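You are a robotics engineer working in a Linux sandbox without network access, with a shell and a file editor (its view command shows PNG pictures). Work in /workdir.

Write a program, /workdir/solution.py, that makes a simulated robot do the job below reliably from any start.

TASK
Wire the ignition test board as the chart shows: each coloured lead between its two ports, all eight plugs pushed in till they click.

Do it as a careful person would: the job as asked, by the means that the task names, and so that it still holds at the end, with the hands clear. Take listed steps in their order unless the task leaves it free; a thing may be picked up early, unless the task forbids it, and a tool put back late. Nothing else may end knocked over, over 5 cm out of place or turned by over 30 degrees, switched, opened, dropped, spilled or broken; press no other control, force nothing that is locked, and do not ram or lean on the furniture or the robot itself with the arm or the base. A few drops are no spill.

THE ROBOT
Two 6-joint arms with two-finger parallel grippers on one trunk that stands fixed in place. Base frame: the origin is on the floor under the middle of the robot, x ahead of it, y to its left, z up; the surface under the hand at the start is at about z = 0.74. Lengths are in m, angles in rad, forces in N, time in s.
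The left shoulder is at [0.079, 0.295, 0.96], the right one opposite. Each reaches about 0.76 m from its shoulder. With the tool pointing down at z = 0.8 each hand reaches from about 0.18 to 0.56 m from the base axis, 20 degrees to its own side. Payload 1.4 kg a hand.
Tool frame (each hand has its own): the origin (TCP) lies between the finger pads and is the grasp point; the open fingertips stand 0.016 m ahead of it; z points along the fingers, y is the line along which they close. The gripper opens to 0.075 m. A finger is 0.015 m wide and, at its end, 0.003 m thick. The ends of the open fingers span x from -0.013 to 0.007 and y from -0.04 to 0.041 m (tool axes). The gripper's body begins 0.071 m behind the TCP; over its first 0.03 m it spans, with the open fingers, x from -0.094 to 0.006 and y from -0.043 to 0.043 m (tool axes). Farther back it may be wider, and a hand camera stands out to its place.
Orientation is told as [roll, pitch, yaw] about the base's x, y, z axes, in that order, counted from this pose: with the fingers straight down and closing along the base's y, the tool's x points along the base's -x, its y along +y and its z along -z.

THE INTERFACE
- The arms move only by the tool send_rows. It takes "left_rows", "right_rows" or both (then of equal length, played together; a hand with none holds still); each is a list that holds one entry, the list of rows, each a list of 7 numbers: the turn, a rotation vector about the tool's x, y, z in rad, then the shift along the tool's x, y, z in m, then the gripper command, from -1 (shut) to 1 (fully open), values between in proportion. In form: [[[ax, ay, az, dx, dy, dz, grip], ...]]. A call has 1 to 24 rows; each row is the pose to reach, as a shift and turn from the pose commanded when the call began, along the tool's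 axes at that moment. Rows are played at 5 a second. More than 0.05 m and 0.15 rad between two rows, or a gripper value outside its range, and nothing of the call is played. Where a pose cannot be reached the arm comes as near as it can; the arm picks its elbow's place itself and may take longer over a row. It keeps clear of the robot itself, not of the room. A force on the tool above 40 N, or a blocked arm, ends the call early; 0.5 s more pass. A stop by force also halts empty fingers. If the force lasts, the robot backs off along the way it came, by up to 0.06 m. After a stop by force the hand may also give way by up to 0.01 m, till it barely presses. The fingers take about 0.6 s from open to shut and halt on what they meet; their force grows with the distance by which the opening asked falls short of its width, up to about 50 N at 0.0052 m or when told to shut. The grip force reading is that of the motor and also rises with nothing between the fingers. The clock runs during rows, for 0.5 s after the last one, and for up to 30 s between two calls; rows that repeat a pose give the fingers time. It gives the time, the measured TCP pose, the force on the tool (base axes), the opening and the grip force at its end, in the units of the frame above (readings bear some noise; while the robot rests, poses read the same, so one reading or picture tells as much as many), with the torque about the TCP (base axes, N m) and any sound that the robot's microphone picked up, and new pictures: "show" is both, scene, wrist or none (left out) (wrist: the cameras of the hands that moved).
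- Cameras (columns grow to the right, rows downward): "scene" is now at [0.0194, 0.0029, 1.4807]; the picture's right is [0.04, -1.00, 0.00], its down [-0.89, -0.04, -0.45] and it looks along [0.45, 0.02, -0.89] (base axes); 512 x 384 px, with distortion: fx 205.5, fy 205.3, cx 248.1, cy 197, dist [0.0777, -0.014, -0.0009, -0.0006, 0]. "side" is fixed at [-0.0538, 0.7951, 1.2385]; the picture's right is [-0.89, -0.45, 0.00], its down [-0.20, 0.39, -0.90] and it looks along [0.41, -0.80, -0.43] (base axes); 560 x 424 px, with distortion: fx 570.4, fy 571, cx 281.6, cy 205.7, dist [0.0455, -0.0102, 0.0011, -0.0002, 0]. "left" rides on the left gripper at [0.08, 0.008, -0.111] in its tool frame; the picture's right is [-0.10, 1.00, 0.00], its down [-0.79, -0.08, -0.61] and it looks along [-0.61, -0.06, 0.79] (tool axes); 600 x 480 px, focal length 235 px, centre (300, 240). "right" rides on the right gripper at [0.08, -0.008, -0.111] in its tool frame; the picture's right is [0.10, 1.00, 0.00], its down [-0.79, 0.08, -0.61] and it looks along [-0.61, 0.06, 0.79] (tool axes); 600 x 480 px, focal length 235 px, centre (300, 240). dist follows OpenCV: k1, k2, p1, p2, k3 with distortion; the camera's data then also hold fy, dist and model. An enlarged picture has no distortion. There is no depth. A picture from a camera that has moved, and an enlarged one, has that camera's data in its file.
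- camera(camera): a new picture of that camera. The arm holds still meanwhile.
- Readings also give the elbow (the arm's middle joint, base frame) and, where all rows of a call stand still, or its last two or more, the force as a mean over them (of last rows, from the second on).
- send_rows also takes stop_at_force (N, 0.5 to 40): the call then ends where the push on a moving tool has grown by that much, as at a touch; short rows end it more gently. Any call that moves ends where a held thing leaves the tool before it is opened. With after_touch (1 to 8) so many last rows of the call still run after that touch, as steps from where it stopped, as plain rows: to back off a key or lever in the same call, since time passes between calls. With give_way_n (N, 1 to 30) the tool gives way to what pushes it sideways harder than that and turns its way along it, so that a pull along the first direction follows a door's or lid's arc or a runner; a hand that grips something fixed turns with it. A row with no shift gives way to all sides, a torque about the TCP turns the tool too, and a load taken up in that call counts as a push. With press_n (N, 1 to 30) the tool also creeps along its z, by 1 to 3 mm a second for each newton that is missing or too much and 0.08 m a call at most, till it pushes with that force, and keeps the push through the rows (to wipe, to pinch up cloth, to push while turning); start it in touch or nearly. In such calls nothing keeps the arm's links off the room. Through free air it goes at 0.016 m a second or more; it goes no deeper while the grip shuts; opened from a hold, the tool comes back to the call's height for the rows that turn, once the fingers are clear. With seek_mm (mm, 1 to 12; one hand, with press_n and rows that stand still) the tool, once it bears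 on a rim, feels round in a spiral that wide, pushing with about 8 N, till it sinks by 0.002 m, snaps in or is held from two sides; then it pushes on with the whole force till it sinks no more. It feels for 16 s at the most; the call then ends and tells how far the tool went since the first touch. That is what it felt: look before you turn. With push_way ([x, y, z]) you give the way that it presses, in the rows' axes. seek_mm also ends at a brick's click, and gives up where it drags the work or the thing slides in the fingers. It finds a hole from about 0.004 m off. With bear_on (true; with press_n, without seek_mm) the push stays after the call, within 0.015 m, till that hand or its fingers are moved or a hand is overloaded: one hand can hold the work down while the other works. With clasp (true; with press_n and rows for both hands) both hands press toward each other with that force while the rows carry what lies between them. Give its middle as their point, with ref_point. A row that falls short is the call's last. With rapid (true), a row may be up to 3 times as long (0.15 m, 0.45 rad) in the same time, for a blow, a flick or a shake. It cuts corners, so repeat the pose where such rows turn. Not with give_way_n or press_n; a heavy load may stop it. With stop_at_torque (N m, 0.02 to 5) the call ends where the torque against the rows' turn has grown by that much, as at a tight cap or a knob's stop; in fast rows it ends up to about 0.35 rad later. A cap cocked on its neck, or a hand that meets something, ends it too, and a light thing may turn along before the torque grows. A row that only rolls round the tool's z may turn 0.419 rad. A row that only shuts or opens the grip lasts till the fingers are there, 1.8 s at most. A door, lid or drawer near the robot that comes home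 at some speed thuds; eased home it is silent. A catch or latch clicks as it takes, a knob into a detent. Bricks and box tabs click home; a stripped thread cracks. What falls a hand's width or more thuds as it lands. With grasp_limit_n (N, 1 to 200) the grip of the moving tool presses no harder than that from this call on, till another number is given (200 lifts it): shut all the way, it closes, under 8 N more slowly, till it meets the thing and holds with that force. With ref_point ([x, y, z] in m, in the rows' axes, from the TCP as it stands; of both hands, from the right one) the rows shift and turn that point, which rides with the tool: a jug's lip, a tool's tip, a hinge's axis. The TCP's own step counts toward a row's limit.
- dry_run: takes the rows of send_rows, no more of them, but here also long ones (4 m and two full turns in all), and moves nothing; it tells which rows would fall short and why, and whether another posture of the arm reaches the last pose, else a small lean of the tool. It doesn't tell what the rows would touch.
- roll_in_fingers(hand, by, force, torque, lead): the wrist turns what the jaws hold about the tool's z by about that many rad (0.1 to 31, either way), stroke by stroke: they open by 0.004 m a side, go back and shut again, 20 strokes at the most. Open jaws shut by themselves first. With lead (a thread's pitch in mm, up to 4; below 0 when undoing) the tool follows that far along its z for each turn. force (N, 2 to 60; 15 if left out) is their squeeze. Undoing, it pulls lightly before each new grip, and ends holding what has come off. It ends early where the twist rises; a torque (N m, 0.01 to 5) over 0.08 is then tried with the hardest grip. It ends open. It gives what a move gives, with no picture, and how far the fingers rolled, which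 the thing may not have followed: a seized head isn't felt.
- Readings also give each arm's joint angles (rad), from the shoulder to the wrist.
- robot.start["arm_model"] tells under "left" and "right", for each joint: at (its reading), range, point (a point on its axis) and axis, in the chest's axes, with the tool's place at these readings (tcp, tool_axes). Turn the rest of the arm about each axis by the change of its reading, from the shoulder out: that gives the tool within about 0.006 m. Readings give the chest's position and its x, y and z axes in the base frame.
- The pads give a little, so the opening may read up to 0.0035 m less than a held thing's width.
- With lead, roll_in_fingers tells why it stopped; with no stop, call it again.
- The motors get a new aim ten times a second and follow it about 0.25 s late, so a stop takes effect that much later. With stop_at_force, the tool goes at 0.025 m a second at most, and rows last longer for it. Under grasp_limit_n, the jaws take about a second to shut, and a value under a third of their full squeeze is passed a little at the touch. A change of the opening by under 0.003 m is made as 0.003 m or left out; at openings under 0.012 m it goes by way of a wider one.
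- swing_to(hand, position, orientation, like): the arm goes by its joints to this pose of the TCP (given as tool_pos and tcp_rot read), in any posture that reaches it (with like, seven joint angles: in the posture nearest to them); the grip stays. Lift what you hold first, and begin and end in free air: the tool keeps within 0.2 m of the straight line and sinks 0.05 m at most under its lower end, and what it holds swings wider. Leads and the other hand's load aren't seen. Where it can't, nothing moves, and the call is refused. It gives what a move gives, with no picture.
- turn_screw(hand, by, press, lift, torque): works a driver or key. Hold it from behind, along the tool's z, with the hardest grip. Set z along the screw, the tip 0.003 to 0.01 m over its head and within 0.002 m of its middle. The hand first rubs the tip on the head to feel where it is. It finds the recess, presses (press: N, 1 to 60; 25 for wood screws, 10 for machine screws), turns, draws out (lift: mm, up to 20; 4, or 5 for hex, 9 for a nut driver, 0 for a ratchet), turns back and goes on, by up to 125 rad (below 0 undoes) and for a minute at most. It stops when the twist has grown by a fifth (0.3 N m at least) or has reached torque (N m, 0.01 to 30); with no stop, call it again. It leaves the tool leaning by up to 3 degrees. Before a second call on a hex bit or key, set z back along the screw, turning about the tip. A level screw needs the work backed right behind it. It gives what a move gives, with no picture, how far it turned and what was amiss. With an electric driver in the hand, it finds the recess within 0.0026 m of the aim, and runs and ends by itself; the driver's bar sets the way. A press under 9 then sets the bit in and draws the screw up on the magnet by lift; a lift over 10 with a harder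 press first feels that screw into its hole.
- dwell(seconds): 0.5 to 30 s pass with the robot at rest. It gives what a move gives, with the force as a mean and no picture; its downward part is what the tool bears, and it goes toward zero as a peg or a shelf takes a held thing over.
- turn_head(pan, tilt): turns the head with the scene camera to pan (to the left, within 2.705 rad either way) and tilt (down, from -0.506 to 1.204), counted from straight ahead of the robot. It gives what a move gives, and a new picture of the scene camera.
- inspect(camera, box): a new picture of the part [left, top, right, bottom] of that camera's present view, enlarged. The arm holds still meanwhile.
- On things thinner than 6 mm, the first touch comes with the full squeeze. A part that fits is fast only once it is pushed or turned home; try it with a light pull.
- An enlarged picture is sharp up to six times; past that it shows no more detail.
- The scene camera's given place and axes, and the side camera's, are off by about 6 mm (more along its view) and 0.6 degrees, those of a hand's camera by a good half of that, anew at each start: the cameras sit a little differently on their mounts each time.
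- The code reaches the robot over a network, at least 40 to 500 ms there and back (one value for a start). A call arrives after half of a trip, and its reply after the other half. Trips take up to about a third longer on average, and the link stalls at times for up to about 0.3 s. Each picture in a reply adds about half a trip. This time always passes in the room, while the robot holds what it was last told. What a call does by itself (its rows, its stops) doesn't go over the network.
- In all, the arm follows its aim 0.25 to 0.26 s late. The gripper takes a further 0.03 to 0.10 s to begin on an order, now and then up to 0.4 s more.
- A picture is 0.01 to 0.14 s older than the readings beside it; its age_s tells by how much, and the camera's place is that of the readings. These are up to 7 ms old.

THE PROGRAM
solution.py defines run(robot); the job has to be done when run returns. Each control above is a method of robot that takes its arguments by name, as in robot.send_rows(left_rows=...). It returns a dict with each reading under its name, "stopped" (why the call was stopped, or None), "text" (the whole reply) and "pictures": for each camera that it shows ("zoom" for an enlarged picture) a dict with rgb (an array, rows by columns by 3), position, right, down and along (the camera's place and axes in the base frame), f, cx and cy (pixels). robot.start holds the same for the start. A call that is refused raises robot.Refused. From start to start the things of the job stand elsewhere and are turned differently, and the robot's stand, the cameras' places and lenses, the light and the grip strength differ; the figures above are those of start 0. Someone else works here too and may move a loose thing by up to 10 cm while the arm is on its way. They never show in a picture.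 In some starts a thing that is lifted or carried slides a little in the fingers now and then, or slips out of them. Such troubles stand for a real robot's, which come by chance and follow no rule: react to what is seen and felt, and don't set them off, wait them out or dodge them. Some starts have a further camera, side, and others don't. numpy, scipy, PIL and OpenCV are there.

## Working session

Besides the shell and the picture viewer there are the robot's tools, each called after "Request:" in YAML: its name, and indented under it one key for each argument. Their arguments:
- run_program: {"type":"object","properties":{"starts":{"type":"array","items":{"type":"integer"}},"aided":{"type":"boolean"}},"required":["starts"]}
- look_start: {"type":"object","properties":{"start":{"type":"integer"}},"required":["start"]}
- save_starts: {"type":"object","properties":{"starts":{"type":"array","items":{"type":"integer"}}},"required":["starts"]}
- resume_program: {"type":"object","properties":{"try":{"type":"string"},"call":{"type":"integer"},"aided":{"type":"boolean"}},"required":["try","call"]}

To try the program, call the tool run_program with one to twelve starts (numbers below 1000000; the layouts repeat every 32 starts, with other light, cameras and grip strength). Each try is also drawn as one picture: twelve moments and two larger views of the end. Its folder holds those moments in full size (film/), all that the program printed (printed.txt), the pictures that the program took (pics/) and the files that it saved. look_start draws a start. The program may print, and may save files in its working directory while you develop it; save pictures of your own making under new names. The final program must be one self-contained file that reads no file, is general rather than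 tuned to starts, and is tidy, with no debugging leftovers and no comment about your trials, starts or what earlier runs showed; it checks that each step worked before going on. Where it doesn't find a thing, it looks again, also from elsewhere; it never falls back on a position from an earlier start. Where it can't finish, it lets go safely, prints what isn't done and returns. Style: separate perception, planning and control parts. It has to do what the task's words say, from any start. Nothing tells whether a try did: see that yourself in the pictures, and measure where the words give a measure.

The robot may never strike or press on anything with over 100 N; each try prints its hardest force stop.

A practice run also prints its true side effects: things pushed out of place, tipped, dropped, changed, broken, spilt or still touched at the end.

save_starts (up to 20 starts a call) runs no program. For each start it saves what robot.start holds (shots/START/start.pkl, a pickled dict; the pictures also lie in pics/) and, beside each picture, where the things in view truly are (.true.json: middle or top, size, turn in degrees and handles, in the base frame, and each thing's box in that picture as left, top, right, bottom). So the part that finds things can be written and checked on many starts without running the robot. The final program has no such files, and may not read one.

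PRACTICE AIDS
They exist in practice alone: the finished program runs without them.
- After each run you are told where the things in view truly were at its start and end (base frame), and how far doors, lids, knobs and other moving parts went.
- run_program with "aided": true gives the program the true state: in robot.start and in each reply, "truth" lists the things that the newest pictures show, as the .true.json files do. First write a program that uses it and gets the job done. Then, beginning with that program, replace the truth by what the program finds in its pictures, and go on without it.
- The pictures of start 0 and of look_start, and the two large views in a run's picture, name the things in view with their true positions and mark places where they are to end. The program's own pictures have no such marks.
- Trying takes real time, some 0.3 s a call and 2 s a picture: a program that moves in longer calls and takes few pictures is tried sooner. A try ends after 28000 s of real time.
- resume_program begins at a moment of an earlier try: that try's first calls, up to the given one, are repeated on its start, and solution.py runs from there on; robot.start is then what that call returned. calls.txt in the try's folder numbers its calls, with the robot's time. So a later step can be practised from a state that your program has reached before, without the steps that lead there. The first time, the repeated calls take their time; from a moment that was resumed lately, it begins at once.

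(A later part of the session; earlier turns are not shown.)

```bash
cd /workdir; cat src/d_plan.py
```

```text
# ======================================================================================
# Planning
# ======================================================================================

class Chain:
    """The kinematics of one arm, from the robot's own model of it.

    offset is how far the wrist was last seen from where that model puts it.
    """

    def __init__(self, model, chest):
        self.joints = [k for k, axis in enumerate(model["axis"]) if np.any(axis)]
        self.home, self.limits, points, axes = (
            np.array(model[key], float)[self.joints] for key in ("at", "range", "point", "axis"))
        self.points, self.axes = apply(chest, points), unit(axes) @ chest[:3, :3].T
        self.tool = chest @ pose(Rotation.from_matrix(np.transpose(model["tool_axes"])).as_matrix(), model["tcp"])
        self.offset = np.zeros(3)

    def forward(self, angles):
        """The tool's pose, and each joint's point and axis."""
        motion, points, axes = np.eye(4), [], []
        for point, axis, angle in zip(self.points, self.axes, angles - self.home):
            points.append(apply(motion, point))
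            axes.append(motion[:3, :3] @ axis)
            motion = motion @ twist(np.r_[axis * angle, 0, 0, 0], point)
        return motion @ self.tool, np.array(points), np.array(axes)

    def tool_at(self, angles):
        return self.forward(angles)[0]

    def within(self, angles):
        return np.clip(angles, self.limits[:, 0] + 0.025, self.limits[:, 1] - 0.025)

    def jacobian(self, angles, tool_point):
        """How a point that rides with the tool moves with each joint."""
        tool, points, axes = self.forward(angles)
        return np.cross(axes, apply(tool, tool_point) - points).T

    def solve(self, goal, angles, margin=0.0, rigour=0.2):
        """The joint angles nearest to these that reach the goal, and what is left over.

        rigour is the length in m that a miss of one radian counts as.
        """
        low, high = self.limits[:, 0] + margin, self.limits[:, 1] - margin
        angles = np.clip(angles, low, high)
        for _ in range(25):
            tool, points, axes = self.forward(angles)
            grip = apply(tool, GRIP_POINT)
            miss = np.r_[apply(goal, GRIP_POINT) - grip, rigour * turn_vector(goal[:3, :3] @ tool[:3, :3].T)]
            slopes = np.r_[np.cross(axes, grip - points).T, rigour * axes.T]
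            for _ in range(2):
                step = np.linalg.solve(slopes.T @ slopes + 2e-3 * rigour ** 2 * np.eye(len(angles)), slopes.T @ miss)
                slopes[:, ((angles <= low) & (step < 0)) | ((angles >= high) & (step > 0))] = 0
            angles = np.clip(angles + step * min(1, 0.5 / max(np.abs(step).max(), 1e-9)), low, high)
            if np.abs(step).max() < 2e-5:
                break
        return angles, np.linalg.norm(miss)

    def nearest(self, goal, angles):
        """Joint angles for the goal; where a joint's stop is in the way, the turn gives."""
        angles, miss = self.solve(goal, angles, 0.045)
        return angles if miss < 1e-4 else self.solve(goal, angles, 0.045, 0.03)[0]

    def path(self, first, last, stride):
        """Joint angles from first to last in steps that make a row each.

        The hand turns as the joints would, and the grip goes straight if it smoothly can.
        """
        start, end = (apply(self.tool_at(angles), GRIP_POINT) for angles in (first, last))
        for straight in (True, False):
            count = max(1, int(np.linalg.norm(end - start) / stride))
            for _ in range(6):
                steps = list(np.linspace(first, last, count + 1))
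                for k in range(1, count * straight):
                    rotation = self.tool_at(steps[k])[:3, :3]
                    grip = start + k / count * (end - start)
                    steps[k] = self.nearest(pose(rotation, grip - rotation @ GRIP_POINT), steps[k])
                poses = [self.tool_at(angles) for angles in steps]
                worst = max(np.abs(np.diff(steps, axis=0)).max() / (8 * stride),
                            *(row_share(a, b, stride) for a, b in zip(poses, poses[1:])))
                if worst <= 1:
                    return steps[1:]
                count = min(max(count + 1, int(count * worst * 1.05)), 96)
        raise Setback("there is no smooth way for the arm")


def row_share(first, second, stride):
    """The step between two poses as a share of what one row may take."""
    return max(np.linalg.norm(second[:3, 3] - first[:3, 3]) / stride, angle_between(first, second) / 0.14)


def pose_for(held, plug, side):
    """The tool's pose in which the held plug is this one, with the camera to that side of it."""
    side = unit(side - plug.axis * (side @ plug.axis))
    rotation = (np.c_[plug.axis, side, np.cross(plug.axis, side)]
                @ np.array([held.axis, held.camera_side, np.cross(held.axis, held.camera_side)]))
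    return pose(rotation, plug.face - rotation @ held.face)


def flattened(plug, dip):
    """The plug let down about its tip to this dip, if it dips more."""
    if -plug.axis[2] <= np.sin(dip):
        return plug
    axis = pointing(np.arctan2(plug.axis[1], plug.axis[0]), dip)
    return Plug(plug.tip - PIN_LENGTH * axis, axis)


def upright(tip):
    return Plug(tip + PIN_LENGTH * UP, -UP)


FINGER_EDGES = np.array(
    [HEEL + share * (np.array([-0.094, 0, -0.046]) - HEEL) + [0, side * (0.012 + 0.031 * share), 0]
     for share in np.linspace(0, 1, 13) for side in (-1, 1)] + [TOE + [0, side * 0.012, 0] for side in (-1, 1)])
HAND_BULK = np.array(
    [(x, y, z) for x, z in ((-0.094, -0.075), (-0.094, -0.1), (0.006, -0.055), (-0.08, -0.15), (-0.08, -0.2),
                            (-0.01, -0.2)) for y in (-0.043, 0, 0.043)]
    + [(x, y, z) for x in (0.06, 0.1) for y in (-0.03, 0.03) for z in (-0.09, -0.135)])
WRIST_MOTOR_LENGTH, WRIST_MOTOR_RADIUS = 0.06, 0.034


def headroom(board, tool):
    """The least height of the hand's bulk, and of its fingers' edges, over what is under them.

    The edges are allowed for a tilt that is a little off.  Other things stand beside the board.
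    """
    bulk, edges = apply(tool, HAND_BULK), apply(tool, FINGER_EDGES)
    beside = np.abs(board.local(bulk)[:, 1]) > PLATE_SIDE + 0.04
    floor = np.where(beside, TABLE_Z + 0.08, board.obstacles(bulk, 0.008))
    allowance = 0.045 * np.maximum(HEEL[0] - FINGER_EDGES[:, 0], 0) + board.obstacles(edges, 0.006)
    return (bulk[:, 2] - floor).min(), (edges[:, 2] - allowance).min()


def ease(chain, board, goal):
    """How far the joints stay from their stops, the elbow from straight, the hand from the robot's own
    platform and the wrist's motor from the board in this true pose; below zero if it is out of reach."""
    angles, miss = chain.solve(shifted(goal, -chain.offset), chain.home)
    if miss > 1e-3:
        return -miss
    _, (_, shoulder, elbow, wrist, motor, _), axes = chain.forward(angles)
    bend = np.arccos(np.clip(unit(elbow - shoulder) @ unit(wrist - elbow), -1, 1))
    underside = (motor + chain.offset + np.outer([0, 0.5, 1], WRIST_MOTOR_LENGTH * axes[4])
                 - WRIST_MOTOR_RADIUS * unit(UP - axes[4] * axes[4, 2]))
    x, _, z = apply(goal, np.r_[HAND_BULK, FINGER_EDGES]).T
    room = min(*np.maximum(x - PLATFORM_FRONT, z - PLATFORM_TOP), *(underside[:, 2] - board.obstacles(underside, 0.02)))
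    return min(*(angles - chain.limits[:, 0]), *(chain.limits[:, 1] - angles), max(bend - 0.42, 0), 8 * room)


def strain(slack):
    """The cost of working with so little ease."""
    return np.inf if slack < 0.05 else 4 * ramp(-slack, -0.3, 0) ** 2


Grasp = namedtuple("Grasp", "cost held side")
LEAN_COSTS = {33: 0, 36: 0.1, 31: 0.15, 40: 0.3, 28: 0.4, 47: 0.7, 25: 0.9, 15: 8, 5: 8.2, -8: 8.5, -20: 9}
STANDING_LEAN_COSTS = {47: 0, 40: 0.2, 33: 0.5, 25: 1.5}
ROLLS = (0, 6, -6, 12, -12, 20, -20, 30, -30, 45, -45, 65, -65, 90, -90, 130, -130)


def plan_grasp(chain, board, plug, most_lean=np.pi):
    """The best way to take a plug, or None.  A small lean serves only to lay it elsewhere."""
    sunk = board.ground(plug.middle) + resting_height(np.arcsin(-plug.axis[2])) - plug.middle[2]
    plug = Plug(plug.face + (sunk if -0.003 < sunk < 0.01 else 0) * UP, plug.axis)
    standing = plug.axis[2] < -0.95
    above = -board.frame[:3, 0] if standing else UP
    above = unit(above - plug.axis * (above @ plug.axis))
    leans = {lean: cost for lean, cost in (STANDING_LEAN_COSTS if standing else LEAN_COSTS).items()
             if np.radians(lean) < most_lean}
    best = Grasp(np.inf, None, None)
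    for cost, lean, roll in sorted((leans[lean] + 0.012 * abs(roll), lean, roll) for lean in leans for roll in ROLLS):
        if cost >= best.cost:
            break
        held, side = hold_at(np.radians(lean)), turn(plug.axis * np.radians(roll)) @ above
        tool = pose_for(held, plug, side)
        bulk, edges = headroom(board, tool)
        cost += 3 * ramp(-bulk, -0.015, -0.002) + 600 * max(-0.0005 - edges, 0)
        if bulk > 0.002 and edges > -0.003 and cost < best.cost:
            cost += strain(min(ease(chain, board, tool), ease(chain, board, shifted(tool, 0.025 * side)) + 0.05))
            if cost < best.cost:
                best = Grasp(cost, held, side)
    return best if best.held else None


def plan_stands(chain, board, port, held=USUAL_HOLD):
    """The ways to hold a plug over a port, the best first."""
    options = []
    for yaw in np.radians([0, 12, -12, 24, -24, 36, -36]):
        side = turn(yaw * UP) @ -board.frame[:3, 0]
        slack = min(ease(chain, board, pose_for(held, upright(board.ports[port] + height * UP), side))
                    for height in (-0.045, 0.03))
        askew = np.arccos(side[:2] @ unit((chain.points[0] - board.ports[port])[:2]))
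        options.append(Grasp(0.6 * abs(yaw) + askew ** 2 + strain(slack - 0.05), held, side))
    return sorted((option for option in options if option.cost < np.inf), key=lambda option: option.cost)


Move = namedtuple("Move", "cost hand colour plug grasp port")


class Planner:
    """Chooses which plug goes where by which hand."""

    def __init__(self, chains, board):
        self.chains, self.board, self.failures, self.lengths, self._stands = chains, board, [], {}, {}

    def stands(self, hand, port):
        key = (hand, port, *np.round(self.chains[hand].offset, 2))
        if key not in self._stands:
            self._stands[key] = plan_stands(self.chains[hand], self.board, port)
        return self._stands[key]

    def usual_dip(self, colour, ports):
        """A lead that rises from a port holds its loose plug up at the back, a short one more."""
        if len(ports) == 2:
            return 0.0
        return 0.3 if self.lengths.get(colour, SHORTEST_LEAD) < SHORTEST_LEAD + 0.04 else 0.08

    def ways(self, colour, plug, ports):
        """The ways to bring a plug to one of these ports; those with no port only move it."""
        begun = self.board.port_holding(plug)
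        for hand, chain in self.chains.items():
            grasp = plan_grasp(chain, self.board, plug)
            if grasp is None:
                continue
            cost = grasp.cost + 2.5 * sum(
                (move.hand, move.colour) == (hand, colour) and np.linalg.norm(move.plug.middle - plug.middle) < 0.05
                for move in self.failures)
            if not begun:
                yield Move(cost + 12, hand, colour, plug, grasp, None)
            for port in [begun] if begun else ports:
                for stand in self.stands(hand, port)[:1]:
                    yield Move(cost + stand.cost - 10 * bool(begun), hand, colour, plug, grasp, port)

    def corrected(self, colour, sighting):
        """A sighting with the plug as a hand's camera saw it from near, if a try has failed there."""
        for move in reversed(self.failures):
            if move.colour == colour and np.linalg.norm(move.plug.middle - sighting.plug.middle) < 0.015:
                return sighting._replace(plug=move.plug)
        return sighting

    def shove(self, move, free_end):
        """What speaks against a move in which the stiff lead pushes its free end along the table."""
        start, end = self.board.local([move.plug.middle, free_end])[:, 1]
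        way, span = np.sign(end - start), np.linalg.norm(free_end - move.plug.middle) - 0.1
        push = max(span - way * (end - PORT_Y[move.port]), 0)
        return 25 * push + 120 * np.clip(way * end + push - 0.24, 0, push)

    def lead_moves(self, colour, sightings, ports):
        """The ways to go on with a lead.

        One that is begun is finished first.  Else it should lie on top, have its ports near
        together and be taken so that its other end is drawn after it rather than pushed.
        """
        if len(ports) == 1:
            rank = -30
        else:
            covered = len(sightings) < 2 or sightings[0].strand != sightings[1].strand
            rank = 6 * covered + 20 * abs(PORT_Y[ports[0]] - PORT_Y[ports[1]])
            if len(sightings) == 2:
                self.lengths.setdefault(colour, np.linalg.norm(sightings[0].plug.middle - sightings[1].plug.middle))
        taken = [self.board.port_holding(sighting.plug) for sighting in sightings]
        for sighting in sightings:
            ends = [other.plug.middle for other in sightings if other is not sighting]
            ends.append(sighting.plug.at(-self.lengths.get(colour, SHORTEST_LEAD)))
            for move in self.ways(colour, sighting.plug, [port for port in ports if port not in taken]):
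                cost = move.cost + rank + 5 * sighting.crowding
                if move.port and len(ports) == 2 and not any(taken):
                    cost += self.shove(move, ends[0])
                yield move._replace(cost=cost)

    def approach(self, move, held, side, anchor):
        """The pose before its port through which a held plug is brought.

        A lead's loose end trails after it, so it is drawn along in front of the board and
        a little past the port: that leaves the loose end well clear of the board.
        """
        board, hole = self.board, self.board.ports[move.port]
        ahead = board.frame[:3, :3]
        spots = [(0.08, 0), (0.05, 0)]
        if anchor is not None:
            way = np.sign((hole - anchor) @ ahead[:, 1])
            spots = [(before, way * past) for before in (0.125, 0.105, 0.08) for past in (0.07, 0.04)
                     if abs(PORT_Y[move.port] + way * past) < PLATE_SIDE] + spots
        for before, past in spots:
            for swivel in (0, 0.4, -0.4, 0.8, -0.8):
                tool = pose_for(held, upright(hole + ahead @ [-before, past, 0.045]), turn(swivel * UP) @ side)
                if ease(self.chains[move.hand], board, tool) > 0.12 and headroom(board, tool)[0] > 0.002:
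                    return tool
        return pose_for(held, upright(hole + 0.06 * UP), side)

    def resting_place(self, move, held, anchor, ports):
        """The tool's pose that lays the held plug where it is easy to take again.

        The lead is laid out at full stretch from the anchor, its other end, since a slack
        cable swings the plug round.  Even so it may swing a little.
        """
        board, chain, options = self.board, self.chains[move.hand], []
        span = self.lengths.get(move.colour, SHORTEST_LEAD) - 0.07 * (len(ports) == 1)
        dip = self.usual_dip(move.colour, ports)
        for heading in np.radians(np.arange(0, 360, 6)):
            for shrink in (1.0, 0.85, 0.7):
                middle = np.r_[anchor[:2] + shrink * span * pointing(heading, 0)[:2], TABLE_Z + resting_height(dip)]
                x, y, _ = board.local(middle)
                if not (-0.19 < x < -0.09 and abs(y) < 0.25):
                    continue
                plugs = [Plug(middle + axis * BODY_LENGTH / 2, axis)
                         for axis in pointing(heading + np.array([0, -0.3, 0.3]), np.full(3, dip))]
                tool = pose_for(move.grasp.held, plugs[0], UP)
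                lowest = apply(tool, [held.tip, held.grip - BODY_RADIUS * held.camera_side])[:, 2].min() - TABLE_Z
                tool = shifted(tool, (0.007 - min(lowest, *headroom(board, tool))) * UP)
                cost = strain(ease(chain, board, tool)) + 200 * max(tool[2, 3] - middle[2] - 0.03, 0)
                cost += 5 * np.linalg.norm(middle - move.plug.middle) + 25 * (1 - shrink)
                if cost < min((option[0] for option in options), default=np.inf):
                    again = [min((way.cost for way in self.ways(move.colour, plug, ports)), default=30) for plug in plugs]
                    options.append((cost + np.mean(again), tool))
        if not options:
            return shifted(pose_for(move.grasp.held, move.plug, move.grasp.side), 0.012 * UP)
        return min(options, key=lambda option: option[0])[1]
```

```bash
cd /workdir; cat src/f_job.py
```

```text
NO_RUN_UP = np.zeros(3)
RUN_UP, MOST_GAP = 0.013, 0.0046
TOUCHING, HELD_UP = 0.018, 0.032
LIGHT_PUSH, FIRM_PUSHES = 8, (22, 26, 28)
MOST_SETBACKS = 24


def plug_surroundings(plug, margin):
    corners = np.array([[x, y, z] for x in (-1, 1) for y in (-1, 1) for z in (-1, 1)]) * margin
    return np.r_[plug.tip + corners, plug.at(-0.036) + corners]


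def park(arm, swivel=0.5):
    """Hold the hand up and aside, where it hides nothing from the head, looking this far outward."""
    outward = np.sign(arm.chain.points[0, 1])
    goal = pose_for(USUAL_HOLD, upright(np.array([0.36, 0.47 * outward, 1.0])), -pointing(swivel * outward, 0))
    rise = max(0.97 - arm.tool[2, 3], 0)
    try:
        arm.travel([shifted(arm.tool, rise * UP), goal] if rise > 0.01 else [goal], 0.048)
    except Setback:
        if arm.tool[2, 3] < 0.88:
            arm.withdraw([0.1 * UP])
        arm.astray = True
    if arm.astray:
        arm.swing(goal)


class Transfer:
    """One hand takes one plug and seats it, or lays it down in a better place.

    held is the plug in the tool frame; side is where the camera stands once it is upright.
    free_wrist holds the wrist's joints as they stood before the hand came down.
    """

    def __init__(self, arm, planner, move, ports, anchor):
        self.arm, self.planner, self.board = arm, planner, planner.board
        self.move, self.ports, self.anchor = move, ports, anchor
        self.hole = self.board.ports.get(move.port)
        self.standing = self.board.port_holding(move.plug) is not None
        self.held = self.side = self.free_wrist = None
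        self.pressed_dip, self.pushed_by, self.most_lean, self.opening = np.pi / 2, 0.0, np.pi, NARROW_OPENING
        arm.heard.clear()

    @property
    def clicked(self):
        return any("snap" in sound or "click" in sound for sound in self.arm.heard)

    @property
    def plug(self):
        return self.held.moved(self.arm.tool)

    @property
    def depth(self):
        """How deep the held plug's pin is in its hole; zero if it is elsewhere."""
        offset = self.plug.tip - self.hole
        return max(-offset[2], 0.0) if np.linalg.norm(offset[:2]) < 0.005 else 0.0

    # ---- Taking the plug -------------------------------------------------------------

    def expected(self, plug):
        """How this plug will lie once the hand bears on the arch of its cable."""
        plug = flattened(plug, self.pressed_dip)
        return Plug(plug.at(self.pushed_by), plug.axis)

    def replan(self, plug):
        grasp = plan_grasp(self.arm.chain, self.board, self.expected(plug), self.most_lean)
        self.move = self.move._replace(plug=plug, grasp=grasp or self.move.grasp)
        if grasp is None:
            raise Setback("the %s plug lies out of reach" % self.move.colour)

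    def over_plug(self, standoff):
        """The tool's pose for the planned grasp, drawn back by this much."""
        _, held, side = self.move.grasp
        return shifted(pose_for(held, self.expected(self.move.plug), side), standoff * side)

    def sight(self):
        """Find the plug with the hand's camera, near where it was last seen; also gives its crowding."""
        arm, board, colour, last = self.arm, self.board, self.move.colour, self.move.plug
        flat, offsets = len(self.ports) == 2, np.arange(-0.14, 0.14, PLAN_STEP)
        plan = grid(offsets, offsets) + np.r_[last.middle[:2], board.ground(last.middle) + 0.007]
        seen = find_plugs([arm.camera.moved(arm.tool)], board, colour, plan, *((0, 0.12) if flat else (0.3, 0.4)))
        seen = [(np.linalg.norm(s.plug.middle - last.middle) + 0.1 * (s.plug.axis @ last.axis < 0.3), s)
                for s in seen if board.port_holding(s.plug) not in board.seated]
        distance, sighting = min(seen, key=lambda item: item[0], default=(np.inf, None))
        if distance < 0.14:
            view, slack = arm.zoom_on(plug_surroundings(sighting.plug, 0.008)), 0.15 if flat else 0.4
            return measure_plug(view, colour, sighting.plug, (0.002, 0.012), slack) or sighting.plug, sighting.crowding
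        plug = measure_plug(arm.zoom_on(plug_surroundings(last, 0.018)), colour, last, (0.007, 0.012), 0.5)
        if plug is None:
            raise Setback("the %s plug was not under the hand" % colour)
        return plug, 1.0

    def hover(self):
        """Bring the camera over the plug and turn the hand to suit it, following it if it has been moved."""
        arm = self.arm
        arm.opening = 0.06
        for _ in range(5):
            last, goal = self.move.plug, shifted(self.over_plug(0.04), 0.015 * UP)
            near = np.linalg.norm(goal[:3, 3] - arm.tool[:3, 3]) < 0.12
            arm.travel([shifted(goal, (0.02 if near else 0.09) * UP), goal])
            arm.locate(self.board, True)
            plug, crowded = (last, 0.0) if self.standing else self.sight()
            self.replan(plug)
            goal, self.free_wrist = self.over_plug(0), arm.angles[3:]
            if np.linalg.norm(plug.middle - last.middle) < 0.03 and angle_between(arm.tool, goal) < 0.3:
                self.opening = ROOMY_OPENING if abs(goal[2, 1]) < 0.13 and crowded < 0.2 else NARROW_OPENING
                return
        raise Setback("the %s plug does not stay put" % self.move.colour)

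    def step_in(self, standoff):
        """Move the open fingers to this distance over the plug, and look at it again.

        The hand turns only while it is well off the table.  Gives how far the wrist has since
        given way, which it does where the hand bears on something.
        """
        arm, (_, held, side), plug = self.arm, self.move.grasp, self.move.plug
        aloft = standoff > 0.02
        arm.opening = 0.04 if aloft else self.opening
        if aloft and arm.wrist_turn(self.over_plug(0)) > 0.025:
            arm.nudge_to(self.over_plug(0), RUN_UP * side, standoff * side)
            self.free_wrist = arm.angles[3:]
        else:
            arm.nudge_by(apply(self.over_plug(standoff), held.grip) - apply(arm.tool, held.grip), held.grip,
                         RUN_UP * side if standoff > 0 else NO_RUN_UP)
        if self.standing:
            self.locate()
        else:
            view = arm.zoom_on(plug_surroundings(plug, 0.006))
            plug = (measure_plug(view, self.move.colour, plug, (0.0015, 0.002), 0.15)
                    or measure_plug(view, self.move.colour, plug, (0.006, 0.008), 0.4))
            if plug is None:
                raise Setback("lost sight of the %s plug" % self.move.colour)
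            self.move = self.move._replace(plug=plug)
        given = np.inf if arm.leaning else np.abs(arm.angles[3:] - self.free_wrist).max()
        if standoff > 0 and given < TOUCHING:
            arm.learn()
        return given

    def miss(self, plug):
        """How far this plug is from its place between the fingers: ahead, aside and below."""
        held = self.move.grasp.held
        offset = apply(inverse(self.arm.tool), plug.grip) - held.grip
        return np.array([held.axis, [0, 1, 0], -held.camera_side]) @ offset

    def descend(self, room):
        """Lower the open fingers round the plug, looking after each step, till they are there or held up.

        Gives how far the plug was pushed ahead in the step that brought them down.
        """
        for standoff, tolerances in ((0.024, (0.006, 0.006, 0.008)), (0.009, (0.003, 0.45 * room, 0.005))):
            for _ in range(3):
                if self.step_in(standoff) > HELD_UP:
                    return 0.0
                if (np.abs(self.miss(self.expected(self.move.plug)) - [0, 0, standoff]) < tolerances).all():
                    break
        pushes = []
        for most_gap in (0.0015, 0.003, MOST_GAP):
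            given = self.step_in(-0.002)
            ahead, aside, gap = self.miss(self.move.plug)
            pushes, self.pushed_by = pushes + [self.pushed_by + ahead], 0.0
            there = gap < (MOST_GAP if given > TOUCHING else most_gap) and abs(ahead) < 0.0045
            if there or given > HELD_UP or abs(aside) > room + 0.001:
                break
        return pushes[0]

    def close_in(self, particular):
        """Bring the open fingers round the plug and tell whether they can take it; if not, learn from it."""
        room, lean = self.opening / 2 - BODY_RADIUS, self.move.grasp.held.lean
        pushed_by = self.descend(room)
        plug = self.move.plug
        (ahead, aside, gap), lying = self.miss(plug), plug.moved(inverse(self.arm.tool))
        least_lean = min(lean - 0.08, LEAST_LEAN + 0.04) - 0.2 * (not particular)
        if (gap < MOST_GAP and abs(aside) < room + 0.001 and -0.0045 < ahead < (0.0045 if particular else 0.0065)
                and abs(lying.axis[1]) < 0.45 and lying.lean > least_lean):
            return True
        if gap > MOST_GAP and abs(aside) < room + 0.001 and lying.lean > lean - 0.04:
            self.most_lean = lean - 0.06
        if len(self.ports) == 1 and plug.axis[2] > -0.8:
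            self.pressed_dip, self.pushed_by = np.arcsin(-plug.axis[2]), np.clip(pushed_by, 0, 0.008)
        return False

    def pick(self):
        """Take the plug and lift it, unless it already stands in its port."""
        arm = self.arm
        for particular in (True, True, False):
            self.hover()
            if self.close_in(particular):
                break
            arm.withdraw([0.035 * self.move.grasp.side])
            self.replan(self.move.plug)
        else:
            raise Setback("could not get the fingers round the %s plug" % self.move.colour)
        lying = self.move.plug.moved(inverse(arm.tool))
        axis = unit(lying.axis * [1, 0, 1])
        arm.grip(0.0)
        self.check_grip()
        self.held = Plug(lying.grip * [1, 0, 1] + GRIP_BEHIND_FACE * axis, axis)
        if self.standing:
            self.side = unit(self.move.grasp.side * [1, 1, 0])
            self.locate()
        else:
            arm.withdraw([0.05 * UP], 0.02)
        self.check_hold()

    def check_grip(self):
        if not 0.008 < self.arm.width < 0.0128:
            raise Setback("the %s hand does not hold a plug" % self.arm.hand)

    def check_hold(self):
        """Measure the plug in the hand anew; gives how far its tip has moved there."""
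        self.check_grip()
        before = self.held
        held, share = measure_held(self.arm.zoom(plug_surroundings(before, 0.004)), before)
        if share < 0.3:
            raise Setback("the plug is not to be seen in the hand")
        self.held = held
        return np.linalg.norm(held.tip - before.tip)

    def fit_to_seat(self):
        held = self.held
        return LEAST_LEAN < held.lean < 1.05 and 0.004 < (held.face - TOE) @ held.axis < 0.019

    # ---- Seating it ------------------------------------------------------------------

    def locate(self, rough=False):
        for _ in range(3):
            if self.arm.locate(self.board, rough):
                return
            self.arm.withdraw([0.012 * UP])
        raise Setback("the %s hand's camera does not recognise the board" % self.arm.hand)

    def carry(self):
        """Stand the plug upright and bring it over its port from the front, in a posture fit for pushing."""
        arm, held = self.arm, self.held
        stands = plan_stands(arm.chain, self.board, self.move.port, held)
        if not stands:
            raise Setback("port %s is out of reach" % self.move.port)
        sunk = upright(self.hole - DETENT_DEPTH * UP)
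        self.side = next((stand.side for force in (24, 18) for stand in stands[:5]
                          if arm.could_press(pose_for(held, sunk, stand.side), -force * UP, held.face)), stands[0].side)
        trailing = self.anchor if len(self.ports) == 2 else None
        arm.travel([self.planner.approach(self.move, held, self.side, trailing),
                    pose_for(held, upright(self.hole + 0.03 * UP), self.side)], 0.03)
        self.check_grip()
        self.locate(True)
        self.check_hold()

    def line_up(self, target):
        """Bring the upright pin to just over the target."""
        arm = self.arm
        for attempt in range(10):
            if not self.fit_to_seat():
                raise Setback("the plug sits badly in the hand")
            plug = self.plug
            miss, height = np.linalg.norm((plug.tip - target)[:2]), plug.tip[2] - target[2]
            tilt = np.linalg.norm(plug.axis[:2])
            if miss < 0.0009 + 0.00008 * attempt and height < 0.007 and tilt < 0.04:
                if self.check_hold() < 0.001:
                    return
                continue
            if tilt > (0.02 if height > 0.012 else 0.04):
                arm.nudge_to(pose_for(self.held, upright(target + 0.007 * UP), self.side), RUN_UP * UP)
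            else:
                aim = target + (0.006 if height > 0.012 else 0.0035) * UP
                arm.nudge_by(aim - plug.tip, self.held.tip, RUN_UP * UP)
            self.check_grip()
            self.locate()
            if self.plug.tip[2] > target[2] + 0.0008:
                arm.learn()

    def push(self, force, depth, rows):
        """Push straight down on the plug, whose pin should come to this depth, and see where it got to.

        Where the robot's own body is in the way of the command, the push slants away from it.
        """
        arm = self.arm
        rest = shifted(arm.tool, (self.hole[2] - depth - self.plug.tip[2]) * UP)
        pushes = [-force * share * (UP + slant * self.side) for share, slant in ((1, 0), (1, 0.12), (0.85, 0.15), (0.7, 0.15))]
        if force > LIGHT_PUSH:
            pushes[0] = next((push for push in pushes[:-1] if arm.could_press(rest, push, self.held.face)), pushes[-1])
        arm.press(rest, pushes[0], self.held.face, rows)
        self.check_grip()
        self.locate()
        if not self.clicked:
            self.check_hold()

    def enter(self):
        """Set the tip on the hole and push lightly; where it stays on the rim, try along the line of sight."""
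        arm = self.arm
        for short in np.array([0.8, 2.2, -0.8, 0.8, 3.4, -2.2]) * MM:
            target = self.hole + short * self.side
            self.line_up(target)
            for run_up in (RUN_UP * UP, NO_RUN_UP):
                arm.nudge_by(target - 0.003 * UP - self.plug.tip, self.held.tip, run_up)
                self.locate()
                if self.plug.tip[2] < target[2]:
                    break
            if self.plug.tip[2] < target[2] + 0.001 and np.linalg.norm((self.plug.tip - target)[:2]) < 0.003:
                self.push(LIGHT_PUSH, 0.005, 3)
                if self.depth > 0.0028:
                    return
            arm.nudge_by(target + 0.005 * UP - self.plug.tip, self.held.tip, RUN_UP * UP)
            self.locate()
            self.check_hold()
        raise Setback("the pin did not find its hole")

    def push_home(self):
        """Push harder each time till the plug clicks; tell whether it did."""
        for force in (*FIRM_PUSHES, None):
            if self.depth > PIN_LENGTH - (0.003 if self.clicked else 0.0005):
                return True
            if not force or self.depth < 0.0028 or (self.held.face - TOE) @ self.held.axis < 0.002:
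                return False
            self.push(force, DETENT_DEPTH, 9 if force < 20 else 14)

    def pull_out(self):
        """Draw the pin straight up out of its hole, harder each time."""
        arm, rest = self.arm, shifted(self.arm.tool, 0.03 * UP)
        for force in (0, 6, 12, 18):
            arm.press(rest, force * UP, self.held.face, 3)
            if self.plug.tip[2] > self.board.top + 0.006:
                return arm.heard.clear()
        self.held = None
        raise Setback("the plug sticks in port %s" % self.move.port)

    def seat(self):
        """Bring the plug into its port.  One that goes in but does not click is left there, to be gripped anew."""
        for attempt in range(2):
            brought = attempt > 0 or self.side is None
            if brought:
                self.carry()
                self.enter()
            if self.push_home():
                self.board.seated.add(self.move.port)
            if self.move.port in self.board.seated or brought and self.depth > 0.006:
                self.held = None
                self.arm.grip(NARROW_OPENING)
                self.arm.withdraw([-0.085 * self.arm.tool[:3, 2]])
                return
            self.pull_out()
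        raise Setback("the plug did not click")

    # ---- Laying it down --------------------------------------------------------------

    def lay_down(self):
        arm, move = self.arm, self.move
        anchor = move.plug.middle - SHORTEST_LEAD * unit(move.plug.axis * [1, 1, 0]) if self.anchor is None else self.anchor
        goal = self.planner.resting_place(move, self.held, anchor, self.ports)
        if self.side is not None:
            self.pull_out()
            arm.travel([self.planner.approach(move, self.held, self.side, None)], 0.03)
        arm.travel([shifted(goal, 0.06 * UP), shifted(goal, 0.02 * UP)], 0.03)
        arm.locate(self.board, True)
        arm.nudge_to(goal, NO_RUN_UP)
        self.held = None

    def clear_off(self):
        """Put down what the hand still holds, and park it."""
        arm = self.arm
        for _ in range(3):
            try:
                if self.held is not None and arm.width > 0.002:
                    self.lay_down()
                if arm.opening < NARROW_OPENING:
                    arm.grip(ROOMY_OPENING)
                    arm.withdraw([-0.04 * arm.tool[:3, 2]])
                return park(arm)
            except Setback as trouble:
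                print("While clearing off:", trouble)

    def carry_out(self):
        try:
            self.pick()
            if self.move.port and self.fit_to_seat():
                self.seat()
        finally:
            self.clear_off()


class Job:
    """The wiring, from the first look to the last."""

    def __init__(self, robot):
        self.robot = robot
        self.arms = {hand: Arm(robot, hand) for hand in ("left", "right")}
        self.board = self.scene = self.planner = None
        self.wires = {}

    def open_ports(self, colour):
        return [port for port, wire in self.wires.items() if wire == colour and port not in self.board.seated]

    def scene_zoom(self, frame, xs, ys, zs):
        corners = apply(frame, [[x, y, z] for x in xs for y in ys for z in zs])
        return View(self.robot.inspect(camera="scene", box=self.scene.box(corners))["pictures"]["zoom"])

    def find_board(self):
        for pan, tilt in ((0, 1.05), (0.25, 0.95), (-0.25, 0.95), (0, 0.8)):
            self.scene = View(self.robot.turn_head(pan=pan, tilt=tilt)["pictures"]["scene"])
            frame = spot_board(self.scene)
            if frame is None:
                continue
            try:
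                self.wires = self.wires or read_chart(self.scene_zoom(frame, (0.2, 0.33), (-0.21, 0.21), (0.05, 0.2)))
                halves = [self.scene_zoom(frame, (-0.05, 0.05), ys, (0,)) for ys in ((-0.03, 0.27), (-0.27, 0.03))]
                return Board(halves, frame)
            except Setback as trouble:
                print("Looking again:", trouble)
        raise Setback("the board and its chart were not found")

    def prepare(self):
        for arm in self.arms.values():
            for swivel in (0.1, -0.25, 0.5, -0.5):
                park(arm, swivel)
                if arm.learn_mount():
                    break
        self.board = self.find_board()
        self.planner = Planner({hand: arm.chain for hand, arm in self.arms.items()}, self.board)

    def head_views(self, xs):
        return [self.scene_zoom(self.board.frame, xs, ys, (-PORT_HEIGHT,)).moved(self.board.scene_error)
                for ys in ((-0.04, 0.33), (-0.33, 0.04))]

    def hand_views(self):
        """Pictures of the board and the table before it, taken from above by the hands' cameras."""
        views = []
        for arm in self.arms.values():
            middle = 0.15 * np.sign(arm.chain.points[0, 1])
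            try:
                arm.travel([pose(np.diag([-1.0, 1.0, -1.0]), self.board.point([-0.11, middle, 0.17]))])
                arm.locate(self.board, True)
                views += [arm.zoom_on(self.board.point(grid(xs, [middle - 0.17, middle + 0.17], -PORT_HEIGHT)))
                          for xs in ((-0.24, -0.08), (-0.12, 0.1))]
            finally:
                park(arm)
        return views

    def standing_plugs(self, views, colour, least_score):
        """The plugs that seem to stand in an open port of their colour without having clicked."""
        holes = [self.board.ports[port] for port in self.open_ports(colour)]
        return [Sighting(Plug(hole + 0.0055 * UP, -UP), 1.0, None, 0.0) for hole in holes if any(
            standing_score(clearest(views, hole), colour, hole + height * UP) > least_score
            for height in (0.0055, 0.011, 0.0))]

    def lying_plugs(self, views, colour, xs):
        """The plugs of a colour that lie in this strip of the table."""
        board = self.board
        plan = board.point(grid(np.arange(*xs, PLAN_STEP), np.arange(-0.35, 0.35, PLAN_STEP), 0.007 - PORT_HEIGHT))
        taken = [board.ports[port] + 0.012 * UP for port in board.seated]
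        taken += [sighting.plug.middle for sighting in self.standing_plugs(views, colour, 1.0)]
        sightings = find_plugs(views, board, colour, plan, self.planner.usual_dip(colour, self.open_ports(colour)), 0.1)
        return [self.planner.corrected(colour, s) for s in sightings if all(
            np.linalg.norm(np.cross(middle - s.plug.middle, unit(s.plug.middle - clearest(views, middle).eye))) > 0.02
            for middle in taken)]

    def loose_plugs(self, views, colour, xs, least_score=1.0):
        """The plugs of a colour that have yet to be seated."""
        lying = self.lying_plugs(views, colour, xs)
        return (lying + self.standing_plugs(views, colour, least_score))[:len(self.open_ports(colour))]

    def check_seated(self, views):
        """Count a port as open again if no plug shows in it and one too many lies loose."""
        for port in sorted(self.board.seated):
            hole, colour = self.board.ports[port], self.wires[port]
            if (standing_score(clearest(views, hole), colour, hole) < 1
                    and len(self.lying_plugs(views, colour, (-0.27, 0.04))) > len(self.open_ports(colour))):
                print("Port %s has lost its plug." % port)
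                self.board.seated.remove(port)

    def survey(self):
        """Check the seated plugs, and find the others of each unfinished lead, looking again where need be."""
        views = self.head_views((-0.25, 0.05))
        self.check_seated(views)
        found = {colour: self.loose_plugs(views, colour, (-0.27, 0.04)) for colour in COLOURS if self.open_ports(colour)}
        if not all(found.values()):
            behind = self.head_views((-0.06, 0.24))
            found = {colour: found[colour] or self.loose_plugs(behind, colour, (-0.04, 0.24)) for colour in found}
        if found and not any(found.values()):
            above = self.hand_views()
            found = {colour: self.loose_plugs(above, colour, (-0.27, 0.12))
                     or self.loose_plugs(views, colour, (-0.27, 0.04), 0.55) for colour in found}
        return found

    def choose(self, loose):
        moves = [move for colour, sightings in loose.items()
                 for move in self.planner.lead_moves(colour, sightings, self.open_ports(colour))]
        if not moves:
            raise Setback("no loose plug was seen within reach")
        return min(moves, key=lambda move: move.cost)

    def other_end(self, move, loose):
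        """Where the other end of the moved lead is, if that is known."""
        ends = [self.board.ports[port] for port in self.board.seated if self.wires[port] == move.colour]
        ends += [s.plug.middle for s in loose[move.colour] if s.plug is not move.plug]
        return ends[0] if ends else None

    def wire(self):
        setbacks = 0
        while setbacks < MOST_SETBACKS:
            transfer = None
            try:
                loose = self.survey()
                if not loose:
                    return
                move = self.choose(loose)
                transfer = Transfer(self.arms[move.hand], self.planner, move, self.open_ports(move.colour),
                                    self.other_end(move, loose))
                transfer.carry_out()
            except Setback as trouble:
                print("Setback:", trouble)
            if transfer is None:
                setbacks += 4
            elif transfer.move.port not in self.board.seated:
                setbacks += 1
                self.planner.failures.append(transfer.move)


def run(robot):
    job = Job(robot)
    try:
        job.prepare()
    except Setback as trouble:
        print("Nothing is wired:", trouble)
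        return
    job.wire()
    undone = [port for colour in COLOURS for port in job.open_ports(colour)]
    if undone:
        print("Not done:", ", ".join("%s plug in port %s" % (job.wires[port], port) for port in undone))
    else:
        print("All eight plugs have clicked into their ports.")
```

```bash
cd /workdir; cat src/e_arm.py; sed -n 1,140p src/b_board.py
```

```text
# ======================================================================================
# Control
# ======================================================================================

class Stiction:
    """Learns how far each joint sags and stops short of its command, and makes up for it."""

    def __init__(self, count):
        self.state = np.tile([0.0, 0.004], (count, 1))
        self.doubt = np.tile(np.diag([0.004, 0.003]) ** 2, (count, 1, 1))

    @property
    def sag(self):
        return self.state[:, 0]

    def command(self, goal, ways):
        return goal - self.sag + ways * self.state[:, 1]

    def forget(self):
        """After a change of posture the sag is another."""
        self.doubt += np.diag([0.003, 0.001]) ** 2

    def learn(self, motions, lags):
        for k, (moved, lag) in enumerate(zip(motions, lags)):
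            self.doubt[k] += np.diag([0.0006, 0.0003]) ** 2
            way = np.sign(moved)
            if abs(moved) < 0.0004:
                way = np.sign(self.sag[k] - lag)
                if abs(self.sag[k] - lag) < self.state[k, 1] - 0.001:
                    continue
                lag -= way * 0.001
            slope = np.array([1.0, -way])
            gain = self.doubt[k] @ slope / (slope @ self.doubt[k] @ slope + 0.0012 ** 2)
            self.state[k] += gain * (lag - slope @ self.state[k])
            self.doubt[k] -= np.outer(gain, slope @ self.doubt[k])
        self.state[:, 1] = np.clip(self.state[:, 1], 0.001, 0.03)


class Arm:
    """One arm with its hand and camera.

    angles are the joints by the motors and command is what they were last told.  error
    takes the tool's pose by the motors to the true one, as far as the camera has shown.
    astray tells that the robot did not follow a command, so that it is only roughly known;
    leaning that the arm itself touched something in its last move.
    """

    def __init__(self, robot, hand):
        start = robot.start
        self.robot, self.hand = robot, hand
        self.chain = Chain(start["arm_model"][hand], pose(np.transpose(start["chest axes"]), start["chest position"]))
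        self.stiction = Stiction(len(self.chain.joints))
        self.angles = self.command = self.came_from = self.chain.home
        self.camera = View(start["pictures"][hand]).moved(inverse(self.chain.tool))
        self.mount, self.mount_error = self.camera.pose, np.eye(4)
        self.error, self.errors = np.eye(4), []
        self.opening = self.width = start[hand + "_grip_width"]
        self.heard, self.astray, self.leaning = [], False, False

    @property
    def tool(self):
        return self.error @ self.chain.tool_at(self.angles)

    def _call(self, control, **arguments):
        try:
            reply = getattr(self.robot, control)(**arguments)
        except self.robot.Refused as refusal:
            raise Setback(str(refusal)) from refusal
        self.heard += [line for line in reply["text"].splitlines() if line.startswith("heard")]
        if control in ("send_rows", "swing_to"):
            self.width, self.leaning = reply[self.hand + "_grip_width"], "leant" in reply["text"]
            self.angles = np.array(reply[self.hand + "_joint angles"])[self.chain.joints]
        return reply

    # ---- Seeing ----------------------------------------------------------------------

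    def _view(self, picture):
        """The picture in the tool frame; its camera's place also tells the joints exactly."""
        view = View(picture)
        read = view.pose @ inverse(self.mount)
        self.angles = self.chain.solve(read, self.angles)[0]
        return view.moved(self.mount_error @ inverse(read))

    def look(self):
        """A new picture, in the tool frame."""
        self.camera = self._view(self._call("camera", camera=self.hand)["pictures"][self.hand])
        return self.camera

    def zoom(self, tool_points):
        """An enlarged picture of these points; both are in the tool frame."""
        return self._view(self._call("inspect", camera=self.hand, box=self.camera.box(tool_points))["pictures"]["zoom"])

    def zoom_on(self, points):
        """An enlarged picture of these points; both are in the base frame."""
        view = self.zoom(apply(inverse(self.tool), points))
        return view.moved(self.tool)

    def learn_mount(self):
        """See where the open fingers truly stand before the camera; tell whether that worked."""
        tips, along = toes(self.width + 0.024), 0.012 * USUAL_HOLD.axis
        shift = measure_fingers(self.zoom(np.r_[tips + along, tips - along]), self.width)
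        if shift is not None:
            self.mount_error = shifted(self.mount_error, -shift)
            self.camera = self.camera.moved(pose(np.eye(3), -shift))
        return shift is not None

    def locate(self, board, rough):
        """Look at the board to learn where the hand truly is; tell whether that worked."""
        view = self.look()
        view = view.moved(self.tool)
        correction = register(view, board, rough)
        if correction is None:
            correction = register(view, board, not rough)
        if correction is not None:
            self.error = correction @ self.error
            self.errors.append((self.angles, self.error))
            wrist = self.chain.forward(self.angles)[1][3]
            self.chain.offset = apply(self.error, wrist) - wrist
        return correction is not None

    # ---- Moving ----------------------------------------------------------------------

    def _rows(self, steps):
        """These joint angles as the arguments of a call."""
        grip = float(np.clip(2 * self.opening / FULL_OPENING - 1, -1, 1))
        start = inverse(self.chain.tool_at(self.command))
        poses = [start @ self.chain.tool_at(angles) for angles in steps]
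        return {self.hand + "_rows": [[[*map(float, turn_vector(p[:3, :3])), *map(float, p[:3, 3]), grip] for p in poses]]}

    def _play(self, steps):
        """Command these joint angles in turn, and tell whether the arm went through them all."""
        for first in range(0, len(steps), MOST_ROWS):
            reply = self._call("send_rows", **self._rows(steps[first:first + MOST_ROWS]))
            fell_short = "out of reach" in reply["text"]
            self.astray = (self.astray or fell_short) and not reply["stopped"]
            if reply["stopped"] or fell_short:
                self.command = self.angles
                return False
            self.command = steps[first:first + MOST_ROWS][-1]
        return True

    def _go(self, steps):
        if not self._play(steps):
            raise Setback("the %s arm was stopped on its way" % self.hand)

    def _angles_for(self, goal, near):
        return self.chain.nearest(inverse(self.error) @ goal, near)

    def travel(self, waypoints, stride=0.04):
        """Go through these true poses, with the error met in the likest posture so far."""
        end = self._angles_for(waypoints[-1], self.chain.home)
        if self.errors:
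            self.error = min(reversed(self.errors), key=lambda e: np.linalg.norm(e[0] - end))[1]
        steps = [self.command]
        for waypoint in waypoints:
            steps += self.chain.path(steps[-1], self._angles_for(waypoint, self.chain.home), stride)
        steps[-1:] = self.chain.path(steps[-2], steps[-1], stride / 2) + steps[-1:]
        self.stiction.forget()
        if self._play(steps[1:]):
            return
        if not self.astray or len(waypoints) == 1:
            raise Setback("the %s arm was stopped on its way" % self.hand)
        self.travel(waypoints[-1:], stride)

    def swing(self, goal):
        """Go to this pose in free air by the robot's own way, which sets the command afresh."""
        angles = self.chain.nearest(goal, self.chain.home)
        tool, like = self.chain.tool_at(angles), np.zeros(7)
        like[self.chain.joints] = angles
        orientation = Rotation.from_matrix(tool[:3, :3] * [-1, 1, -1]).as_euler("xyz")
        reply = self._call("swing_to", hand=self.hand, position=tool[:3, 3].tolist(),
                           orientation=orientation.tolist(), like=like.tolist())
        self.command, self.astray = self.angles if reply["stopped"] else angles, False

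    def withdraw(self, shifts, stride=0.025):
        """Shift the hand from where it is by each of these in turn, without turning it."""
        start, steps = self.tool, [self.command]
        for shift in np.cumsum(shifts, 0):
            steps += self.chain.path(steps[-1], self._angles_for(shifted(start, shift), steps[-1]), stride)
        self._go(steps[1:])

    def _arm_motion(self, shift, tool_point):
        """The change of the joints that shifts a point of the tool with the wrist at rest."""
        slopes = self.error[:3, :3] @ self.chain.jacobian(self.angles, tool_point)[:, :3]
        return np.r_[np.linalg.solve(slopes, shift), 0, 0, 0]

    def _nudge(self, goal, tool_point, run_up):
        """The joints stick, so they are brought to the goal with a run-up, always from one side."""
        swing = self._arm_motion(run_up, tool_point)
        swing *= np.abs(swing) > 0.008
        self.came_from = np.where(swing, goal + swing, self.angles)
        wanted = goal - self.came_from
        command = np.where(np.abs(wanted) > 0.0004, self.stiction.command(goal, np.sign(wanted)), self.command)
        command = self.chain.within(command)
        steps = self.chain.path(self.command, self.chain.within(command + swing), 0.016)
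        self._go(steps + steps[-1:] + self.chain.path(steps[-1], command, 0.01) if swing.any() else steps)

    def wrist_turn(self, goal):
        """How far the wrist's joints have to turn for this true pose."""
        return np.abs(self._angles_for(goal, self.angles) - self.angles)[3:].max()

    def nudge_to(self, goal, run_up, short=np.zeros(3)):
        """A short, exact move to a true pose, or so much short of it with the wrist already set for it."""
        self._nudge(self._angles_for(goal, self.angles) + self._arm_motion(short, GRIP_POINT), GRIP_POINT, run_up)

    def nudge_by(self, shift, tool_point, run_up):
        """Shift a point of the tool a little, with the wrist's joints left at rest."""
        self._nudge(self.angles + self._arm_motion(shift, tool_point), tool_point, run_up)

    def learn(self):
        """Take note of how a nudge in free air came out, once a picture has shown it."""
        self.stiction.learn(self.angles - self.came_from, self.angles - self.command)

    def _bent(self, rest, force, tool_point):
        """The command that bends the soft joints from this true pose till the point bears with this force."""
        angles = self._angles_for(rest, self.chain.home)
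        torques = force @ self.error[:3, :3] @ self.chain.jacobian(angles, tool_point)
        return self.chain.within(angles - self.stiction.sag + torques / JOINT_STIFFNESS)

    def _ramp(self, first, last):
        count = int(row_share(self.chain.tool_at(first), self.chain.tool_at(last), 0.025)) + 1
        return list(np.linspace(first, last, count + 1)[1:])

    def could_press(self, rest, force, tool_point):
        """Whether the robot would follow the command for this push, which lies far beyond the work."""
        steps = np.linspace(self.command, self._bent(rest, force, tool_point), 7)[1:]
        return "fall short" not in self._call("dry_run", **self._rows(steps))["text"]

    def press(self, rest, force, tool_point, rows):
        """Bear with this force for up to so many rows, and let up again within the same call."""
        bent, slack = self._bent(rest, force, tool_point), self._bent(rest, np.zeros(3), tool_point)
        there, back = self._ramp(self.command, bent), self._ramp(bent, slack) + [slack]
        self._play(there + [bent] * min(rows, MOST_ROWS - len(there) - len(back)) + back)

    def grip(self, opening):
        self.opening = opening
        self._play([self.command])


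# ======================================================================================
# Perception
# ======================================================================================

class View:
    """A picture and the camera that took it."""

    def __init__(self, picture):
        axes = np.c_[picture["right"], picture["down"], picture["along"]]
        self.pose = pose(Rotation.from_matrix(axes).as_matrix(), picture["position"])
        self.rgb = np.asarray(picture["rgb"], np.float32)
        self.grey = self.rgb.mean(-1)
        self.size = np.array(self.grey.shape[::-1])
        self.focal = np.array([picture["f"], picture.get("fy") or picture["f"]], float)
        self.centre = np.array([picture["cx"], picture["cy"]], float)
        self.distortion = picture.get("dist")
        self._tints = {}

    @property
    def eye(self):
        return self.pose[:3, 3]

    def moved(self, frame):
        view = copy.copy(self)
        view.pose = frame @ self.pose
        return view

    def tint(self, colour):
        if colour not in self._tints:
            self._tints[colour] = colour_map(self.rgb, colour)
        return self._tints[colour]

    def depth(self, points):
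        return (points - self.eye) @ self.pose[:3, 2]

    def pixels_per_metre(self, point):
        return self.focal[0] / max(self.depth(point), 0.03)

    def project(self, points):
        local = (points - self.eye) @ self.pose[:3, :3]
        flat = local[..., :2] / np.maximum(local[..., 2:], 1e-3)
        if self.distortion is not None:
            k1, k2, p1, p2, k3 = self.distortion
            x, y = flat[..., :1], flat[..., 1:]
            r2 = np.minimum(x * x + y * y, 4.0)
            flat = flat * (1 + r2 * (k1 + r2 * (k2 + r2 * k3))) + np.concatenate(
                [2 * p1 * x * y + p2 * (r2 + 2 * x * x), p1 * (r2 + 2 * y * y) + 2 * p2 * x * y], -1)
        return flat * self.focal + self.centre

    def ray(self, pixel):
        return unit(self.pose[:3, :3] @ np.r_[(pixel - self.centre) / self.focal, 1.0])

    def on_level(self, pixel, z):
        ray = self.ray(pixel)
        return self.eye + ray * (z - self.eye[2]) / ray[2]

    def border(self, point):
        """How many pixels inside the picture a point shows."""
        pixel = self.project(point)
        return min(*pixel, *(self.size - pixel))

    def sample(self, image, points, quality=cv2.INTER_LINEAR):
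        """The image's values at a two-dimensional array of points; zero outside it."""
        pixels = np.clip(self.project(points) - 0.5, -9, 9999).astype(np.float32)
        return cv2.remap(image, pixels[..., 0], pixels[..., 1], quality)

    def box(self, points, most=6.0):
        """The part of the picture to enlarge so that it shows all these points."""
        pixels = self.project(np.reshape(points, (-1, 3)))
        low, high = pixels.min(0), pixels.max(0)
        size = self.size * np.clip(((high - low) / self.size).max(), 1 / most, 1)
        corner = np.clip((low + high - size) / 2, 0, self.size - size)
        return [float(v) for v in (*corner, *(corner + size))]


def best_index(scores):
    return np.array(np.unravel_index(np.argmax(scores), scores.shape))


def summit(scores):
    """The best score's place as (column, row), between pixels; None at the edge."""
    row, col = best_index(scores)
    if not (0 < row < scores.shape[0] - 1 and 0 < col < scores.shape[1] - 1):
        return None
    w = scores[row - 1:row + 2, col - 1:col + 2].astype(float)
    mixed = (w[2, 2] + w[0, 0] - w[0, 2] - w[2, 0]) / 4
    curve = np.array([[w[1, 2] + w[1, 0] - 2 * w[1, 1], mixed],
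                      [mixed, w[2, 1] + w[0, 1] - 2 * w[1, 1]]])
    if np.linalg.det(curve) <= 0:
        return None
    slope = np.array([w[1, 2] - w[1, 0], w[2, 1] - w[0, 1]]) / 2
    return np.array([col, row]) - np.clip(np.linalg.solve(curve, slope), -1, 1)


# ---- The board -----------------------------------------------------------------------

def board_frame(x, y, yaw):
    return pose(turn(yaw * UP), [x, y, TABLE_Z + PORT_HEIGHT])


def spot_board(view):
    """The board's rough frame, from its black unit on its pale plate; None if unseen."""
    step = 4 * MM
    xs, ys = np.arange(0.15, 0.95, step), np.arange(-0.7, 0.7, step)
    local = grid(np.arange(-0.085, 0.17, step), np.arange(-0.26, 0.26, step))
    model = np.where(local[..., 0] < PLATE_FRONT - 0.008, 0.4, 1.0).astype(np.float32)
    model[(np.abs(local[..., 0] - 0.038) < 0.057) & (np.abs(local[..., 1]) < 0.094)] = 0
    best_score, best = 0.6, None
    for yaw in np.radians(np.arange(-30, 31, 3)):
        plan = grid(xs, ys, TABLE_Z + PORT_HEIGHT - 0.01) @ turn(yaw * UP).T
        scores = cv2.matchTemplate(view.sample(view.grey, plan), model, cv2.TM_CCOEFF_NORMED)
        if scores.max() > best_score:
            origin = plan[tuple(best_index(scores))] - turn(yaw * UP) @ local[0, 0]
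            best_score, best = scores.max(), board_frame(*origin[:2], yaw)
    return best


def hole_scores(view, frame, name, reach, step):
    """How much each place round a port's nominal one looks like its open hole."""
    radius = np.linalg.norm(grid(*[np.arange(-12, 13) * step] * 2), axis=-1)
    model = ramp(radius, 1.5 * MM, 2.6 * MM)
    if name.isdigit():
        model = model * (1 - ramp(radius, 2.6 * MM, 3.7 * MM))
    offsets = np.arange(-reach - 12, reach + 13) * step
    image = view.sample(view.grey, apply(frame, grid(offsets, PORT_Y[name] + offsets)), cv2.INTER_CUBIC)
    return cv2.matchTemplate(image, model.astype(np.float32), cv2.TM_CCOEFF_NORMED)


def clearest(views, point):
    return max(views, key=lambda view: view.border(point))


def find_holes(views, frame):
    """For each port whose hole is seen, the view that shows it and its pixel there."""
    step, reach, slack = 0.5 * MM, 70, 20
    owner = {name: clearest(views, apply(frame, [0, y, 0])) for name, y in PORT_Y.items()}
    scores = {name: hole_scores(owner[name], frame, name, reach, step) for name in PORT_Y}
    spread = {name: cv2.dilate(s, np.ones((7, 19))) for name, s in scores.items()}
    options = []
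    for slant in np.radians(np.arange(-2.4, 2.5, 0.6)):
```

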